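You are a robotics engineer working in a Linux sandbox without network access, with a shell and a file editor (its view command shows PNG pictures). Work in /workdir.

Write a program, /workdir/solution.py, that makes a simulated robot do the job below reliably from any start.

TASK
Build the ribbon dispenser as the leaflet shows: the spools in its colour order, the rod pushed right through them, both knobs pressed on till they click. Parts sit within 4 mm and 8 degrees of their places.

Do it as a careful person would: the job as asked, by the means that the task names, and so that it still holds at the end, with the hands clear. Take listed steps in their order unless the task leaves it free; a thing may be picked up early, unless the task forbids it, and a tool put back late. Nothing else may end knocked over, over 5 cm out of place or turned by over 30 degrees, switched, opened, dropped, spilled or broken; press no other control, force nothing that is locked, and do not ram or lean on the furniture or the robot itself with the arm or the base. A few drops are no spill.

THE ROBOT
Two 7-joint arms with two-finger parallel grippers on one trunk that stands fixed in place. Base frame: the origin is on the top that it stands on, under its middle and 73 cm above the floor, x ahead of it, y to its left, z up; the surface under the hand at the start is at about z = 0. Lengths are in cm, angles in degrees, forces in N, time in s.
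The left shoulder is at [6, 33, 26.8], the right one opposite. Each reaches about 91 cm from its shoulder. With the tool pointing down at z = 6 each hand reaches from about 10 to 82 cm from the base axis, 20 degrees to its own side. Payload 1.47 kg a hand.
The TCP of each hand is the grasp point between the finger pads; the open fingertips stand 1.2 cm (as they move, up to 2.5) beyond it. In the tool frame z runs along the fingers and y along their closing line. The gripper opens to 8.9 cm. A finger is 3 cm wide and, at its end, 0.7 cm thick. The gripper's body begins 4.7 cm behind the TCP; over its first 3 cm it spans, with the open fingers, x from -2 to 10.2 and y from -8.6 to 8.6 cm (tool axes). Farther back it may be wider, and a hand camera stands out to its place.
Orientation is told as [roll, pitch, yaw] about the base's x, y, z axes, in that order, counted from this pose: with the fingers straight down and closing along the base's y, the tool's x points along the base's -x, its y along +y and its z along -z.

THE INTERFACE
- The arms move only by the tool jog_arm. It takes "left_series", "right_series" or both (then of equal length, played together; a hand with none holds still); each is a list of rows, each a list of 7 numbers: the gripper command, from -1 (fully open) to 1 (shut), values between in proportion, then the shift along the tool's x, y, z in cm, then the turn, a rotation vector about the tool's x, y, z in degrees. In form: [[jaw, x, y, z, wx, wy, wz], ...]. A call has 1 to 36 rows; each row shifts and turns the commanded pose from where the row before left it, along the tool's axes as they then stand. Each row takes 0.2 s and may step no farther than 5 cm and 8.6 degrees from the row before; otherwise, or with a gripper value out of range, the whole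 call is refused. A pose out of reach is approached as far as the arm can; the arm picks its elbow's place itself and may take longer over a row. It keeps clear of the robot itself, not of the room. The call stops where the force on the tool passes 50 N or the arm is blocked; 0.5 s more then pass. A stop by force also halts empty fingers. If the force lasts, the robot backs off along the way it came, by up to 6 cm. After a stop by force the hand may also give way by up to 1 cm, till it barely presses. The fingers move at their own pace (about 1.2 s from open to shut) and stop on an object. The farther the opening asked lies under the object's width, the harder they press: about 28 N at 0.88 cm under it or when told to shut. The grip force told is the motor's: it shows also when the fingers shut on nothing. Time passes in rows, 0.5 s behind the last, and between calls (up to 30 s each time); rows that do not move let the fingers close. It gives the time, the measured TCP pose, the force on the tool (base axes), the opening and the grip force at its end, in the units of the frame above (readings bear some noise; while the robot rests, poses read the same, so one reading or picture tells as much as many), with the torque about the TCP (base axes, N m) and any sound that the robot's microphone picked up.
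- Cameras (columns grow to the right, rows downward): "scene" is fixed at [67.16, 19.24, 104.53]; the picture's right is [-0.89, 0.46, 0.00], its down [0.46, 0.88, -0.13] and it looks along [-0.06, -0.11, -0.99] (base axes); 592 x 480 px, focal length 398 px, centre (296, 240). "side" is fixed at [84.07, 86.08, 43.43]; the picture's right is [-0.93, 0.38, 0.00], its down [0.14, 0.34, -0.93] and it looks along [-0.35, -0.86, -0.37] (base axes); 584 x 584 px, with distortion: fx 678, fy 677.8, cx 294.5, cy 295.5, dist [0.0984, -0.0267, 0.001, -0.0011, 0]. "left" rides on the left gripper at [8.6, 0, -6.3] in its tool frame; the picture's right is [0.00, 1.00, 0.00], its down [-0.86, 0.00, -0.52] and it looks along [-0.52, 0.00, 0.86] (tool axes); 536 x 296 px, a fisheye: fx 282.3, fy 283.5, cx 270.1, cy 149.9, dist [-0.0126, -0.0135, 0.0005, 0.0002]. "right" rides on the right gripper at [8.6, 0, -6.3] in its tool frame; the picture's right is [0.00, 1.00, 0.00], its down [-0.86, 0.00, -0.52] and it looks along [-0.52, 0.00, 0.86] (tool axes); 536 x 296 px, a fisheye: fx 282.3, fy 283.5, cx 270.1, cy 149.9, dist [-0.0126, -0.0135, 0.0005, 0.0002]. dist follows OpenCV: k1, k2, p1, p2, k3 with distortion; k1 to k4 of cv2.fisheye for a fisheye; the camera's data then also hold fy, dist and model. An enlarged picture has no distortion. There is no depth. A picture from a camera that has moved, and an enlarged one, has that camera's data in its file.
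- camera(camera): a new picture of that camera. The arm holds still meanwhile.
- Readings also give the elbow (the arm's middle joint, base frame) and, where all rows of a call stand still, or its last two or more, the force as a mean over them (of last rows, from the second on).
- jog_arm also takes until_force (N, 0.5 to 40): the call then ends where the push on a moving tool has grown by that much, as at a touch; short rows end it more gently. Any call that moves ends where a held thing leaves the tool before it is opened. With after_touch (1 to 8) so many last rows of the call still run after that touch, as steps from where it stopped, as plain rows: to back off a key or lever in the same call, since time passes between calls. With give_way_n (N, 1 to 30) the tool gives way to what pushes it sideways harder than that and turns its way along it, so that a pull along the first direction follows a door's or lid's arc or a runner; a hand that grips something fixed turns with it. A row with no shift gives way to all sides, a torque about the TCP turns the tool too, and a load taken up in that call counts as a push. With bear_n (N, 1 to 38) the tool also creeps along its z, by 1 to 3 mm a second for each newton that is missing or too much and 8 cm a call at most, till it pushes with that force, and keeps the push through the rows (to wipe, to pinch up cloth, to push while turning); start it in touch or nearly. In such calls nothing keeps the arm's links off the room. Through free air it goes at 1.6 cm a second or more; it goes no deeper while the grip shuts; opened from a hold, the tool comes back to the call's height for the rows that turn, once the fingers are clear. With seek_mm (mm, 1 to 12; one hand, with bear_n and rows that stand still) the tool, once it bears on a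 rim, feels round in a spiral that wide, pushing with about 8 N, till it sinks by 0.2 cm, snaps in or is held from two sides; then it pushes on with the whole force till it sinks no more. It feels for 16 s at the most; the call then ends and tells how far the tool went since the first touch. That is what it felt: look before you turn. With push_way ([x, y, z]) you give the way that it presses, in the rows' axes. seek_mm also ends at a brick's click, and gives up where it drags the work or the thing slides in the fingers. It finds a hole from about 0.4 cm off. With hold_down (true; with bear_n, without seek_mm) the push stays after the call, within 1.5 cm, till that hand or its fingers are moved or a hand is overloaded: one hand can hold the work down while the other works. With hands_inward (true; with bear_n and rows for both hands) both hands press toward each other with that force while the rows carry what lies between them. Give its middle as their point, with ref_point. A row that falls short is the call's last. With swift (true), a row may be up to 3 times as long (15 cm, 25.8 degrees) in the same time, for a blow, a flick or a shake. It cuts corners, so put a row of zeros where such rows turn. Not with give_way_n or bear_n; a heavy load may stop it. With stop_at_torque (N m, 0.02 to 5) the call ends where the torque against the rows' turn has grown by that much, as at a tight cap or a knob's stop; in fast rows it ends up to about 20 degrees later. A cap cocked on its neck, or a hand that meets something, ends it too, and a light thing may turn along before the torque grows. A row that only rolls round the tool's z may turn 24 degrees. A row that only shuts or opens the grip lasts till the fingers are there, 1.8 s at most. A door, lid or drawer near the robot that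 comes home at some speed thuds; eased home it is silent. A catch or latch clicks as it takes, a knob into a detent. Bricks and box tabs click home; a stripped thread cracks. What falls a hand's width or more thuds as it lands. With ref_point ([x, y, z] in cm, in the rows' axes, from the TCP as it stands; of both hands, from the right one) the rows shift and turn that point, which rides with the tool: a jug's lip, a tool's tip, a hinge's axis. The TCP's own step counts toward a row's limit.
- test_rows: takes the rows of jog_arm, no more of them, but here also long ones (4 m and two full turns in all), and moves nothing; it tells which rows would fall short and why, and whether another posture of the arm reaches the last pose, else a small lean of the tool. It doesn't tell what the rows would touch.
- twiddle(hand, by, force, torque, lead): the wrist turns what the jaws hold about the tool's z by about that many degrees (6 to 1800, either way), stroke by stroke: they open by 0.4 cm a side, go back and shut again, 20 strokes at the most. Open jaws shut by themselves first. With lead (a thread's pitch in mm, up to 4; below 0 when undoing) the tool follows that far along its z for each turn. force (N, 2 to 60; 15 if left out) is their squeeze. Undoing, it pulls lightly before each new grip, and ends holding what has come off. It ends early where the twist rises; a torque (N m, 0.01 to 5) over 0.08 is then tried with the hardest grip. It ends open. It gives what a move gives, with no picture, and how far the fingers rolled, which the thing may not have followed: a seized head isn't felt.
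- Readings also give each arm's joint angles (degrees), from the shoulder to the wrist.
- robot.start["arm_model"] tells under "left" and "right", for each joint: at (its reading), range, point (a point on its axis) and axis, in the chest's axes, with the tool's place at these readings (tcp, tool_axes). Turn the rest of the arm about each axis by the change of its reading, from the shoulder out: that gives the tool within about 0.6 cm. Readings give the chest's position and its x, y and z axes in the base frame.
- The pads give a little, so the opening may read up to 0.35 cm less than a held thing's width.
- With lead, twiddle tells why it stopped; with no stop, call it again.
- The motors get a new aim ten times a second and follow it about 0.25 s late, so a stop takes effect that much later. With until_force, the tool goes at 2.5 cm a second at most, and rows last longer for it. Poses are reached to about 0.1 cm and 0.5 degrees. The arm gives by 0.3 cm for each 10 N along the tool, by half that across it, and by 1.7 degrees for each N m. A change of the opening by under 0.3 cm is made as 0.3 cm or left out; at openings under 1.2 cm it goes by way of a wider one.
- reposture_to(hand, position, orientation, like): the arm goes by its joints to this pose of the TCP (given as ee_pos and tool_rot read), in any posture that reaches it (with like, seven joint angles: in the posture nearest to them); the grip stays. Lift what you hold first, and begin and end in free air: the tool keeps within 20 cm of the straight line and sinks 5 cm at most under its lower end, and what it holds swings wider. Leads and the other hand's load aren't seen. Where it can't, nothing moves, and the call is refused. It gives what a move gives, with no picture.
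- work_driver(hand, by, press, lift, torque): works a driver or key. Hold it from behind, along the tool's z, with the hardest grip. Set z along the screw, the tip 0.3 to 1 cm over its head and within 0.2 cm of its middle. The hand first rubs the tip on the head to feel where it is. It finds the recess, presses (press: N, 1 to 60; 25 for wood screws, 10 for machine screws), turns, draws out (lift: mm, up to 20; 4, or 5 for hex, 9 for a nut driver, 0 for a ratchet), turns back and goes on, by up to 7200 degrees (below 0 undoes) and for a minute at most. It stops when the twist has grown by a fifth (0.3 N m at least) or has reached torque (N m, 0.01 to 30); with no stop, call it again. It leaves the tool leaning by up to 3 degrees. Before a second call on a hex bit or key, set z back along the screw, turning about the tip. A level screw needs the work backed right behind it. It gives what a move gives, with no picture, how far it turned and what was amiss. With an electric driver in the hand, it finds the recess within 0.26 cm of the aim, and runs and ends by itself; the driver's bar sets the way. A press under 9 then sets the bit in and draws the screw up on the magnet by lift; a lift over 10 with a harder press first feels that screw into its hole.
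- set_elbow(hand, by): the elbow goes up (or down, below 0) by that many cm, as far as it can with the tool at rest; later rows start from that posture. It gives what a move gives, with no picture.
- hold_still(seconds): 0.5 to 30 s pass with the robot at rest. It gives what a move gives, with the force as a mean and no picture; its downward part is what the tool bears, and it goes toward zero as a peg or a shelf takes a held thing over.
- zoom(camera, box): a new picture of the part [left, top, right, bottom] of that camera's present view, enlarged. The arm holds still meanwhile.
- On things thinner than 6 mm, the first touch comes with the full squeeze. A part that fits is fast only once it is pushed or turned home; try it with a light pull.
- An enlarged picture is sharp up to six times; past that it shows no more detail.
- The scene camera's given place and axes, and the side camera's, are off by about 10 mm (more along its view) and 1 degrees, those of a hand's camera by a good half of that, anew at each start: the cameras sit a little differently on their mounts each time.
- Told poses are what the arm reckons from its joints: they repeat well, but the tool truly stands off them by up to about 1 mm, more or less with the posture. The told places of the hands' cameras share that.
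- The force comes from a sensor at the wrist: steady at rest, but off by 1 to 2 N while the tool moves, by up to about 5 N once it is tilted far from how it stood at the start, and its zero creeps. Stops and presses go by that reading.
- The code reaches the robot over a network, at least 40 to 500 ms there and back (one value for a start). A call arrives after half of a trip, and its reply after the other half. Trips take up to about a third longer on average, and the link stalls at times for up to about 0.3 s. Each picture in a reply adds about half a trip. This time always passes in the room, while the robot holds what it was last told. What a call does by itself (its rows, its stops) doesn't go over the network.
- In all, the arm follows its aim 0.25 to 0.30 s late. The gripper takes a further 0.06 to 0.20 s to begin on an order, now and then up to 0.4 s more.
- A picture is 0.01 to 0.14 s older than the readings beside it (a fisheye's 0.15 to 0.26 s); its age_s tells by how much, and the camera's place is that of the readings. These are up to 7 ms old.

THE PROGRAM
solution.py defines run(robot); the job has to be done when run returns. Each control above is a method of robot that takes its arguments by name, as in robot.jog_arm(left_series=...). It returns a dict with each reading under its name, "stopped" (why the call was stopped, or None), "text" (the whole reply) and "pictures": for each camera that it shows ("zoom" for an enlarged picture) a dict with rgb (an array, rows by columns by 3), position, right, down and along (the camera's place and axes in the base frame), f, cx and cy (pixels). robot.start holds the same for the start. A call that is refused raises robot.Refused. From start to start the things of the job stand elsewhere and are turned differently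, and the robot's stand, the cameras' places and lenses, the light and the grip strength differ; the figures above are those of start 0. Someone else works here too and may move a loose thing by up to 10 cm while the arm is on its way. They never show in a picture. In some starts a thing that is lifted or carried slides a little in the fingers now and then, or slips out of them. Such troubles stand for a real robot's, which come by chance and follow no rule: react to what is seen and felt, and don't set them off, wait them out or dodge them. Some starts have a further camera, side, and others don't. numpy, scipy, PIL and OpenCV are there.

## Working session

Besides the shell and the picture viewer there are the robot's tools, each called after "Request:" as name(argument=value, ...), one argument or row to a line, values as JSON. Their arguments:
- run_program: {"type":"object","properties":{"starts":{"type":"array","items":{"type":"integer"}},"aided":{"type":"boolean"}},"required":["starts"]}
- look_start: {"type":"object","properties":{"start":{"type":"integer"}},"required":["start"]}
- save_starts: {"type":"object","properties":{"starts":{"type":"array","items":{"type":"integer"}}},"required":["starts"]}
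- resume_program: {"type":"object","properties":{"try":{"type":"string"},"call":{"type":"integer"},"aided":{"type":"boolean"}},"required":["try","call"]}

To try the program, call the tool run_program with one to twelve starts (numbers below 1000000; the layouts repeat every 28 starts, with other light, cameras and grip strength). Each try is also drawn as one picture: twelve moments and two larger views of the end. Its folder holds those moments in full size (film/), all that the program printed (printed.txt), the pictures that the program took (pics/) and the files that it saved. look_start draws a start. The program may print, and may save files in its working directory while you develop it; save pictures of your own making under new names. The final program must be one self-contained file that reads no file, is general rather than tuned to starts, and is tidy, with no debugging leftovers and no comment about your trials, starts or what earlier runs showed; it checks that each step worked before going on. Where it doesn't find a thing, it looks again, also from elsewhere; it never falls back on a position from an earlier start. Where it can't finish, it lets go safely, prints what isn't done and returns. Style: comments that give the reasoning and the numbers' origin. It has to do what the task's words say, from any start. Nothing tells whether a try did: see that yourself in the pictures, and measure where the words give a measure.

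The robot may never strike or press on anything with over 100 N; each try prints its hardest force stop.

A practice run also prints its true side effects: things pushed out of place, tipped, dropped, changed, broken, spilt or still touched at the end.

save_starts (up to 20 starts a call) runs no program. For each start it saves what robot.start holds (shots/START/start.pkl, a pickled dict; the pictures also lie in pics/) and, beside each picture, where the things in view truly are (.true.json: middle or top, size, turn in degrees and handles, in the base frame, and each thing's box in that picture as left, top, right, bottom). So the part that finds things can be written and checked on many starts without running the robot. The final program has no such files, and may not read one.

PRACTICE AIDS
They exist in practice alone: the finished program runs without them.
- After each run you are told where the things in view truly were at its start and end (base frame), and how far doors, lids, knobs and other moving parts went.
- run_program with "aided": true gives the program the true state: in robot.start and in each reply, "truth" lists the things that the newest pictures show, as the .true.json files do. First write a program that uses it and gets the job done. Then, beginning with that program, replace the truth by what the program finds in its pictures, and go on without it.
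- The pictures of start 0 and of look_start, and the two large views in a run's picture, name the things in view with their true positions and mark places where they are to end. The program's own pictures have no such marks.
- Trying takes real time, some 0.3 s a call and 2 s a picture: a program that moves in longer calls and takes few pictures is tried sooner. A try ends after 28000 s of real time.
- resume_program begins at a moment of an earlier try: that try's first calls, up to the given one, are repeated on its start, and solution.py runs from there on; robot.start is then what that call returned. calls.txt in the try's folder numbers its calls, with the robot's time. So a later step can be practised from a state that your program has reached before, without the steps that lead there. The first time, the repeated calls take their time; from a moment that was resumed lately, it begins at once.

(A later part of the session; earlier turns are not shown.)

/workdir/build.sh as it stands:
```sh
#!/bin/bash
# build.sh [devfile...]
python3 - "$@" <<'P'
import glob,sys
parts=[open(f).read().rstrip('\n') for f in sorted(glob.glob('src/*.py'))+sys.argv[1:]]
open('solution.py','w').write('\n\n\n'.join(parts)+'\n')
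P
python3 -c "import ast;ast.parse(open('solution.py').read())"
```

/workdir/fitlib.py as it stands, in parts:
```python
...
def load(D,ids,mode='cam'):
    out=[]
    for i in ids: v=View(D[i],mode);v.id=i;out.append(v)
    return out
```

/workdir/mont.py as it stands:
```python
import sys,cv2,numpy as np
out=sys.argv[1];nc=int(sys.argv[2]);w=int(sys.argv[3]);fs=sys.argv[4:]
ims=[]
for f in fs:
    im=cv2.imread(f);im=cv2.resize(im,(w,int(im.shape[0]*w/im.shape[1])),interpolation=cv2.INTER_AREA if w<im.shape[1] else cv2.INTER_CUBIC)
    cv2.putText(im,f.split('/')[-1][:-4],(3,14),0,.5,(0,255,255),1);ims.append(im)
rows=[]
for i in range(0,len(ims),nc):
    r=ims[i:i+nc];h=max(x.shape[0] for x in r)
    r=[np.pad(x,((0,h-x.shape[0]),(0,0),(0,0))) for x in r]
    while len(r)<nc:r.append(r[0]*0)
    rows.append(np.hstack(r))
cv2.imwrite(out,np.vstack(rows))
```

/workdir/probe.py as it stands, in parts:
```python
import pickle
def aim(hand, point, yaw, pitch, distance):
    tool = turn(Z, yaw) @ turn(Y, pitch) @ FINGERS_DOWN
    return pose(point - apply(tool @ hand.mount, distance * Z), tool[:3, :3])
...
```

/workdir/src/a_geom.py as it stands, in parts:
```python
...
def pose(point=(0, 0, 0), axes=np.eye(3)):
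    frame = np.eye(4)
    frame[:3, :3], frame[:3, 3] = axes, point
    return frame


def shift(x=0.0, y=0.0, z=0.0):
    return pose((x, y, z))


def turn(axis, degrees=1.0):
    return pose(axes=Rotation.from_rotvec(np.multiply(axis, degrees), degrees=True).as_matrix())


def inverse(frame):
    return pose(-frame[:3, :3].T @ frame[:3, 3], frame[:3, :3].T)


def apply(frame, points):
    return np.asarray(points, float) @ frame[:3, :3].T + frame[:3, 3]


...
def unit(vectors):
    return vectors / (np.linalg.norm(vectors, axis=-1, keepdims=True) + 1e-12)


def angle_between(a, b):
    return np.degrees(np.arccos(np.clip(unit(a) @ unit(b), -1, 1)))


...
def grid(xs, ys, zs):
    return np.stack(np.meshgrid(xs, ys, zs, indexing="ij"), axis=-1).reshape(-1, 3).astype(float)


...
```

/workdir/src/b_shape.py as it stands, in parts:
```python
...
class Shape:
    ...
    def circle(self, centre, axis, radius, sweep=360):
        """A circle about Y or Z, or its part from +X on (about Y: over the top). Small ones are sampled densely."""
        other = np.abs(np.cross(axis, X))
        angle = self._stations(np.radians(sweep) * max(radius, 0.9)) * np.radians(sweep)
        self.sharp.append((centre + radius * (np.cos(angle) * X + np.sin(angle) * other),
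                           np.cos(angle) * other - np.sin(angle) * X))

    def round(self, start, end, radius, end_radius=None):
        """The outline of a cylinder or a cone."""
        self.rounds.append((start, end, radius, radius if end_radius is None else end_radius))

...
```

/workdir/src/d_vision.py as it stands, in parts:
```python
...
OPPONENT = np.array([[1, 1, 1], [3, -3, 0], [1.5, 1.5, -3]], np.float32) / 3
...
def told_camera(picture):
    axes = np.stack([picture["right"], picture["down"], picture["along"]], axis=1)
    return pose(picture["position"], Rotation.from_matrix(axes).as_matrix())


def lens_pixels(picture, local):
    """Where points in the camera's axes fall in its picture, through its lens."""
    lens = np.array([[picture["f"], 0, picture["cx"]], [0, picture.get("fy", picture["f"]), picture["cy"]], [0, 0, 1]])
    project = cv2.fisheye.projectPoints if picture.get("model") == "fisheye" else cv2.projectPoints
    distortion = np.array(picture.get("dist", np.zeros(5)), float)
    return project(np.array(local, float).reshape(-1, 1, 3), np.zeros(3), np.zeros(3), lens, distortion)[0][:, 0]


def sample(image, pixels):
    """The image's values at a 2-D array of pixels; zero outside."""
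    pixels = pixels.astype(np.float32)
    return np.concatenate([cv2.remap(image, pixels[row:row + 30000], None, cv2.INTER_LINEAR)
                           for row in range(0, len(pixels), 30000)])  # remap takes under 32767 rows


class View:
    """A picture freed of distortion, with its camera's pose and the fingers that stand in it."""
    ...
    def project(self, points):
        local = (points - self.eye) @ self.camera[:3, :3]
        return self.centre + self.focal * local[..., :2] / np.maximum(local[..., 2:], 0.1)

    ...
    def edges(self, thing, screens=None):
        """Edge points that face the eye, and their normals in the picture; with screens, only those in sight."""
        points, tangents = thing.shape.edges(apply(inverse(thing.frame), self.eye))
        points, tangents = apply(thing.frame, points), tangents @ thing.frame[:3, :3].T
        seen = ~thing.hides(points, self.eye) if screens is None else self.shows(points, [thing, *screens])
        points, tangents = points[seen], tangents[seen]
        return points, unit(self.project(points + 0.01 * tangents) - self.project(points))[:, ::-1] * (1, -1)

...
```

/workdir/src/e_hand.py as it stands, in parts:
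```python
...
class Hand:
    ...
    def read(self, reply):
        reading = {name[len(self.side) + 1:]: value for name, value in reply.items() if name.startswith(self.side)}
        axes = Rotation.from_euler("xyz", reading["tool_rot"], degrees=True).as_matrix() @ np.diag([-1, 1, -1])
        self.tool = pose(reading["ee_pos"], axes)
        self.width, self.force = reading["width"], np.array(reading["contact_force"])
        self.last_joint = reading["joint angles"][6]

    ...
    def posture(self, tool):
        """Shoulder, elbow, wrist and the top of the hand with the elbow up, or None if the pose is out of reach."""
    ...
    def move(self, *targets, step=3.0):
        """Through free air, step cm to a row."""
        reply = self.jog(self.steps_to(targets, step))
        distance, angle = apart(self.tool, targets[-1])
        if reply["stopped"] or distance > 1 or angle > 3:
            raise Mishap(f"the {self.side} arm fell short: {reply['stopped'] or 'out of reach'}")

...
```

Request:
run_program(
  starts=[3],
)

```text
start 3: the program crashed; ended at 46 s after 22 calls; force stops 0; side effects: none; picture: runs/008_start3/film.png
truly, at the start (base frame, cm): dispenser end plate middle [75.0, -41.0, 4.7], turned 135.0 degrees; dispenser end plate middle [70.7, -36.7, 4.7], turned 135.0 degrees; red ribbon spool middle [79.2, -26.5, 4.0], turned 135.0 degrees; orange ribbon spool middle [44.0, 8.7, 4.0], turned 135.0 degrees; yellow ribbon spool middle [85.2, -32.5, 4.0], turned 135.0 degrees; green ribbon spool middle [50.0, 2.7, 4.0], turned 135.0 degrees; teal ribbon spool middle [76.3, -23.5, 4.0], turned 135.0 degrees; blue ribbon spool middle [38.1, 14.6, 4.0], turned 135.0 degrees; purple ribbon spool middle [88.2, -35.4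, 4.0], turned 135.0 degrees; pink ribbon spool middle [41.0, 11.7, 4.0], turned 135.0 degrees; white ribbon spool middle [82.2, -29.5, 4.0], turned 135.0 degrees; black ribbon spool middle [47.0, 5.7, 4.0], turned 135.0 degrees; dispenser rod middle [60.8, -12.8, 3.1], turned 135.0 degrees; ribbon guide bar middle [65.1, -8.5, 1.6], turned 135.0 degrees; push-on knob middle [41.0, -1.4, 2.0], turned 135.0 degrees; push-on knob middle [36.1, 3.5, 2.0], turned 135.0 degrees
truly, at the end (base frame, cm): dispenser end plate middle [75.0, -41.0, 4.7], turned 135.0 degrees; dispenser end plate middle [70.7, -36.7, 4.7], turned 135.0 degrees; red ribbon spool middle [79.2, -26.5, 4.0], turned 135.0 degrees; orange ribbon spool middle [44.0, 8.7, 4.0], turned 135.0 degrees; yellow ribbon spool middle [85.2, -32.5, 4.0], turned 135.0 degrees; green ribbon spool middle [50.0, 2.7, 4.0], turned 135.0 degrees; teal ribbon spool middle [76.3, -23.5, 4.0], turned 135.0 degrees; blue ribbon spool middle [38.1, 14.6, 4.0], turned 135.0 degrees; purple ribbon spool middle [88.2, -35.4, 4.0], turned 135.0 degrees; pink ribbon spool middle [41.0, 11.7, 4.0], turned 135.0 degrees; white ribbon spool middle [82.2, -29.5, 4.0], turned 135.0 degrees; black ribbon spool middle [47.0, 5.7, 4.0], turned 135.0 degrees; dispenser rod middle [60.8, -12.8, 3.1], turned 135.0 degrees; ribbon guide bar middle [65.1, -8.5, 1.6], turned 135.0 degrees; push-on knob middle [41.0, -1.4, 2.0], turned 135.0 degrees; push-on knob middle [36.1, 3.5, 2.0], turned 135.0 degrees
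left 0.78 [ 52.22 -21.58   3.34  -0.15   0.1   44.65] [0.11 0.23] 9.9 -0.030137064605639807
left 0.79 [ 5.209e+01 -2.165e+01  3.300e+00  1.000e-02 -2.900e-01  4.463e+01] [0.11 0.22] 10.1 -0.07853540466641107
left 0.71 [ 51.98 -22.25   2.99   0.97  -0.14  44.83] [0.11 0.22] -64.1 -79.92841469513203
left 0.81 [ 51.46 -21.42   3.28   0.25   0.18  44.64] [0.1  0.23] 84.5 79.66692345223521
left 0.72 [ 51.73 -21.43   3.07   1.19   0.12  44.57] [0.1  0.22] 72.9 41.80704753650036
Traceback (most recent call last):
  File "solution.py", line 757, in run
    base = calibrate(h, base)
  File "solution.py", line 728, in calibrate
    hand.move(aim(hand, spot, bearing + roll, pitch, distance))
    ~~~~~~~~~^^^^^^^^^^^^^^^^^^^^^^^^^^^^^^^^^^^^^^^^^^^^^^^^^^
  File "solution.py", line 677, in move
    raise Mishap(f"the {self.side} arm fell short: {reply['stopped'] or 'out of reach'}")
<run_path>.Mishap: the left arm fell short: out of reach
```

```bash
cd /workdir; python3 - <<'E'
s=open('probe.py').read()
s=s.replace("        hand.move(aim(hand, spot, bearing + roll, pitch, distance))","        if hand.posture(aim(hand, spot, bearing + roll, pitch, distance)) is None: print('skip'); continue\n        hand.move(aim(hand, spot, bearing + roll, pitch, distance))")
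s=s.replace("import pickle","import pickle\nnp.set_printoptions(suppress=True,precision=2,linewidth=200)")
open('probe.py','w').write(s)
E
./build.sh probe.py
```

```text
(no output)
```

Request:
run_program(
  starts=[3],
)

```text
start 3: the program ran to its end; ended at 87 s after 41 calls; force stops 0; side effects: none; picture: runs/009_start3/film.png
truly, at the start (base frame, cm): dispenser end plate middle [75.0, -41.0, 4.7], turned 135.0 degrees; dispenser end plate middle [70.7, -36.7, 4.7], turned 135.0 degrees; red ribbon spool middle [79.2, -26.5, 4.0], turned 135.0 degrees; orange ribbon spool middle [44.0, 8.7, 4.0], turned 135.0 degrees; yellow ribbon spool middle [85.2, -32.5, 4.0], turned 135.0 degrees; green ribbon spool middle [50.0, 2.7, 4.0], turned 135.0 degrees; teal ribbon spool middle [76.3, -23.5, 4.0], turned 135.0 degrees; blue ribbon spool middle [38.1, 14.6, 4.0], turned 135.0 degrees; purple ribbon spool middle [88.2, -35.4, 4.0], turned 135.0 degrees; pink ribbon spool middle [41.0, 11.7, 4.0], turned 135.0 degrees; white ribbon spool middle [82.2, -29.5, 4.0], turned 135.0 degrees; black ribbon spool middle [47.0, 5.7, 4.0], turned 135.0 degrees; dispenser rod middle [60.8, -12.8, 3.1], turned 135.0 degrees; ribbon guide bar middle [65.1, -8.5, 1.6], turned 135.0 degrees; push-on knob middle [41.0, -1.4, 2.0], turned 135.0 degrees; push-on knob middle [36.1, 3.5, 2.0], turned 135.0 degrees
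truly, at the end (base frame, cm): dispenser end plate middle [75.0, -41.0, 4.7], turned 135.0 degrees; dispenser end plate middle [70.7, -36.7, 4.7], turned 135.0 degrees; red ribbon spool middle [79.2, -26.5, 4.0], turned 135.0 degrees; orange ribbon spool middle [44.0, 8.7, 4.0], turned 135.0 degrees; yellow ribbon spool middle [85.2, -32.5, 4.0], turned 135.0 degrees; green ribbon spool middle [50.0, 2.7, 4.0], turned 135.0 degrees; teal ribbon spool middle [76.3, -23.5, 4.0], turned 135.0 degrees; blue ribbon spool middle [38.1, 14.6, 4.0], turned 135.0 degrees; purple ribbon spool middle [88.2, -35.4, 4.0], turned 135.0 degrees; pink ribbon spool middle [41.0, 11.7, 4.0], turned 135.0 degrees; white ribbon spool middle [82.2, -29.5, 4.0], turned 135.0 degrees; black ribbon spool middle [47.0, 5.7, 4.0], turned 135.0 degrees; dispenser rod middle [60.8, -12.8, 3.1], turned 135.0 degrees; ribbon guide bar middle [65.1, -8.5, 1.6], turned 135.0 degrees; push-on knob middle [41.0, -1.4, 2.0], turned 135.0 degrees; push-on knob middle [36.1, 3.5, 2.0], turned 135.0 degrees
left 0.79 [ 52.21 -21.6    3.36  -0.12  -0.04  44.66] [0.1  0.22] 10.0 -0.007163198947694127
left 0.78 [ 52.1  -21.65   3.31  -0.02  -0.27  44.65] [0.11 0.22] 11.0 -0.07338325902495058
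left 0.67 [ 51.93 -22.23   3.17   0.01  -1.31  44.59] [0.11 0.22] -64.2 -80.15105849570075
left 0.82 [ 51.44 -21.4    3.27   0.23   0.16  44.66] [0.1  0.23] 84.8 79.83833126585716
left 0.84 [ 51.82 -21.37   3.33   0.3   -0.05  44.84] [0.1  0.22] 73.1 41.964215495756434
skip
[  0.32   0.07   0.1   -0.09   0.63  -0.29  51.68 -21.88   3.27  45.19] 0.3086554563074584
[ 15.81 -15.8   37.14]
[44.47 -8.24 37.16]
[  7.98 -24.77  37.14]
the left arm fell short: out of reach
[ 39.93 -12.84  31.11]
the left arm fell short: out of reach
```

```bash
cd /workdir; cat > a.py <<'E'
import pickle,cv2,glob
base,D=pickle.load(open(sorted(glob.glob('runs/*_start3/L.pkl'))[-1],'rb'))
for i,(n,p,c) in enumerate(D): cv2.imwrite(f'v/l{i}.png',p['rgb'][...,::-1])
E
python3 a.py; python3 mont.py v/a.png 3 536 v/l{0,1,2,3,4,5}.png
```

```text
(no output)
```

View /workdir/v/a.png

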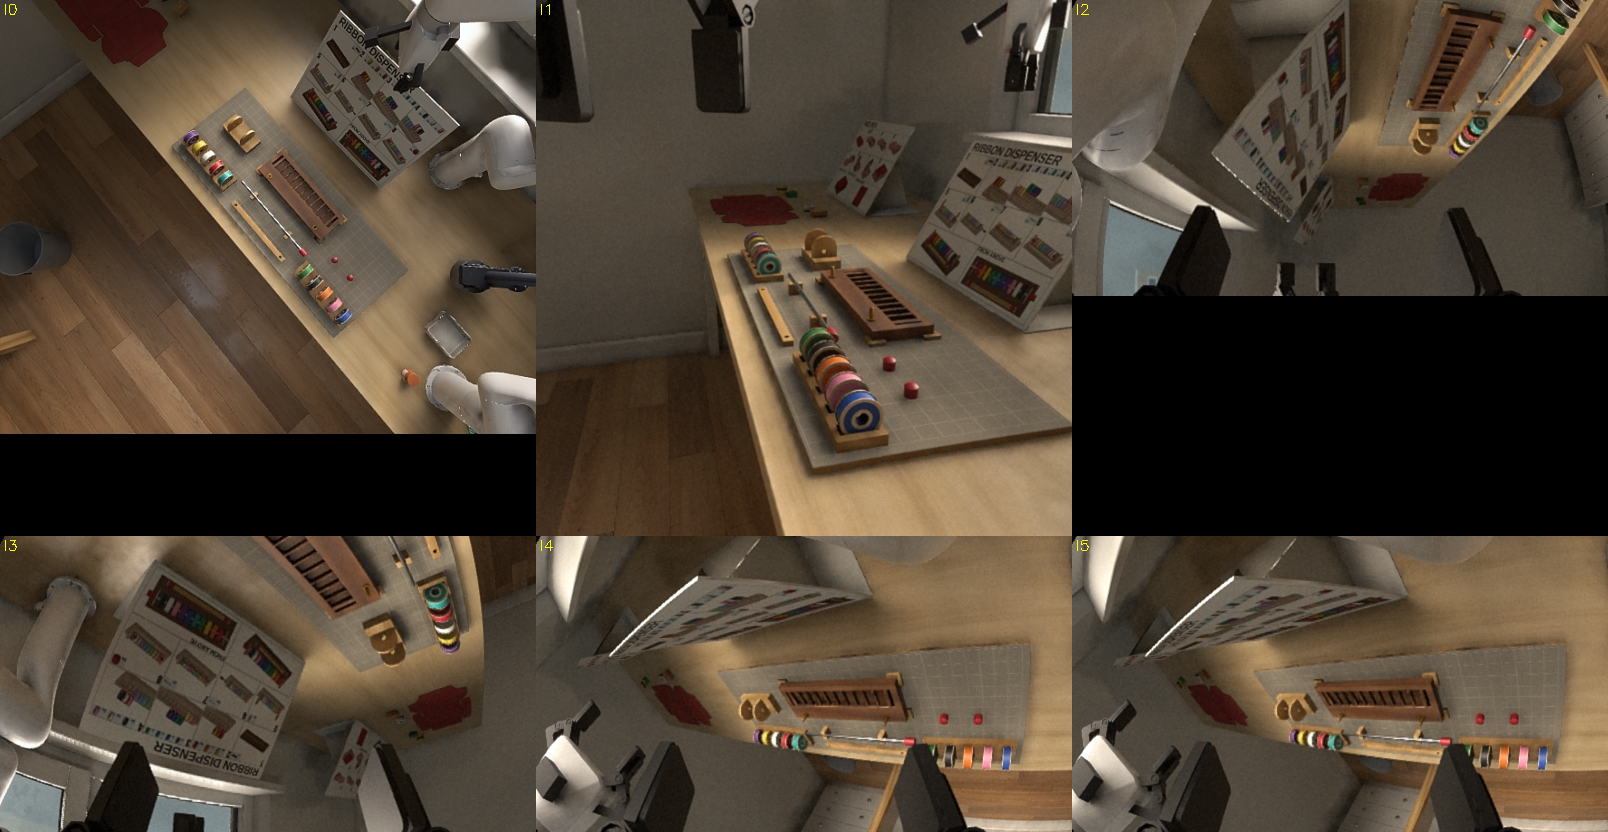

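```bash
cd /workdir; cat > pre.py <<'E'
import glob,pickle,json,time,sys
for f in sorted(glob.glob('/workdir/src/*.py')): exec(compile(open(f).read(),f,'exec'))
np.set_printoptions(precision=2,suppress=True,linewidth=200)
def draw(view,things,path=None,screens=(),k=1):
    im=np.exp(view.image@np.linalg.inv(OPPONENT.T))-12;im=np.clip(im*200/np.percentile(im,97),0,255).astype(np.uint8)[...,::-1]
    im=cv2.resize(im,None,fx=k,fy=k)
    for t in things:
        P,n=view.edges(t,screens)
        for p in view.project(P): cv2.circle(im,tuple(np.round(((p+.5)*k-.5)*8).astype(int)),8,(0,255,0),-1,cv2.LINE_AA,3)
    if path: cv2.imwrite(path,im)
    return im
E
cat > a.py <<'E'
from pre import *
base,D=pickle.load(open(sorted(glob.glob('runs/*_start3/L.pkl'))[-1],'rb'))
def tri(obs):
    f=lambda P:np.concatenate([lens_pixels(D[i][1],apply(inverse(D[i][2]),P))[0]-uv for i,uv in obs])
    r=least_squares(f,[40,-40,10]);print(r.x,r.fun);return r.x
tn=tri([(2,(140,152)),(3,(80,191)),(4,(163,40))]);tf=tri([(2,(215,221)),(3,(265,244)),(4,(72,121))]);bn=tri([(3,(157,24)),(4,(336,60))])
print(np.linalg.norm(tn-tf),np.linalg.norm(tn-bn),angle_between(tn-bn,Z))
d=pickle.load(open('shots/17/start.pkl','rb'))['pictures'];D={k:(k,p,told_camera(p)) for k,p in d.items()}
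a=750/592;b=750/584;c=750/536
B=pose([65.1,-8.5,3.3])@turn(Z,45)@shift(-19,0,0)
P=[tri([('scene',(361/a,335/a)),('side',((1145-750)/b,434/b)),('right',(393/c,80/c))]),tri([('scene',(437/a,395/a)),('side',((994-750)/b,288/b))]),tri([('scene',(236/a,578/a)),('side',((1053-750)/b,251/b))]),tri([('scene',(446/a,428/a)),('side',((967-750)/b,408/b))])]
print(apply(inverse(B),P))
E
python3 a.py
```

```text
[ 17.41 -36.31  26.16] [ 0.46 -0.35 -0.48 -0.06 -0.42 -0.05]
[ 49.66 -66.56  26.32] [ 2.43  1.33 -0.66 -0.72 -0.82 -1.57]
[ 27.75 -25.31   0.18] [-0.42 -0.64 -0.69  0.11]
44.21875448759583 30.043501348792535 30.164901876389123
[ 41.42 -29.92   0.87] [ 1.27  2.    2.97 -0.01  0.31  0.88]
[ 62.29 -29.13  21.73] [ 4.7   2.86  4.66 -0.08]
[ 63.27 -70.72  22.07] [ 3.54  2.63  5.69 -0.59]
[ 67.48 -28.91   3.96] [3.49 1.95 3.02 0.08]
[[-12.89   1.6   -2.43]
 [  2.43 -12.6   18.43]
 [-26.29 -42.7   18.77]
 [  6.25 -16.12   0.66]]
```

```bash
cd /workdir
cat > a.py <<'E'
from pre import *
base,D=pickle.load(open(sorted(glob.glob('runs/*_start3/L.pkl'))[-1],'rb'))
tn,tf,bn=np.array([[17.41,-36.31,26.16],[49.66,-66.56,26.32],[27.75,-25.31,0.18]])
y=unit(tn-tf);z=unit(tn-bn);o=(tn+tf)/2-15*z
v=View(D[3][1],D[3][2]);S=16
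G=grid(np.arange(17,-17,-1/S),np.arange(-24,24,1/S),[0]);P=o+G[:,:1]*z+G[:,1:2]*y
im=sample(draw(v,[]),v.project(P).reshape(34*S,48*S,2))
for k in range(-22,23,2): cv2.putText(im,str(k),((k+24)*S-6,10),0,.35,(0,255,0))
for k in range(-16,17,2): cv2.putText(im,str(k),(0,(17-k)*S+3),0,.35,(0,255,0))
cv2.imwrite('v/a.png',im)
E
python3 a.py
```

```text
(no output)
```

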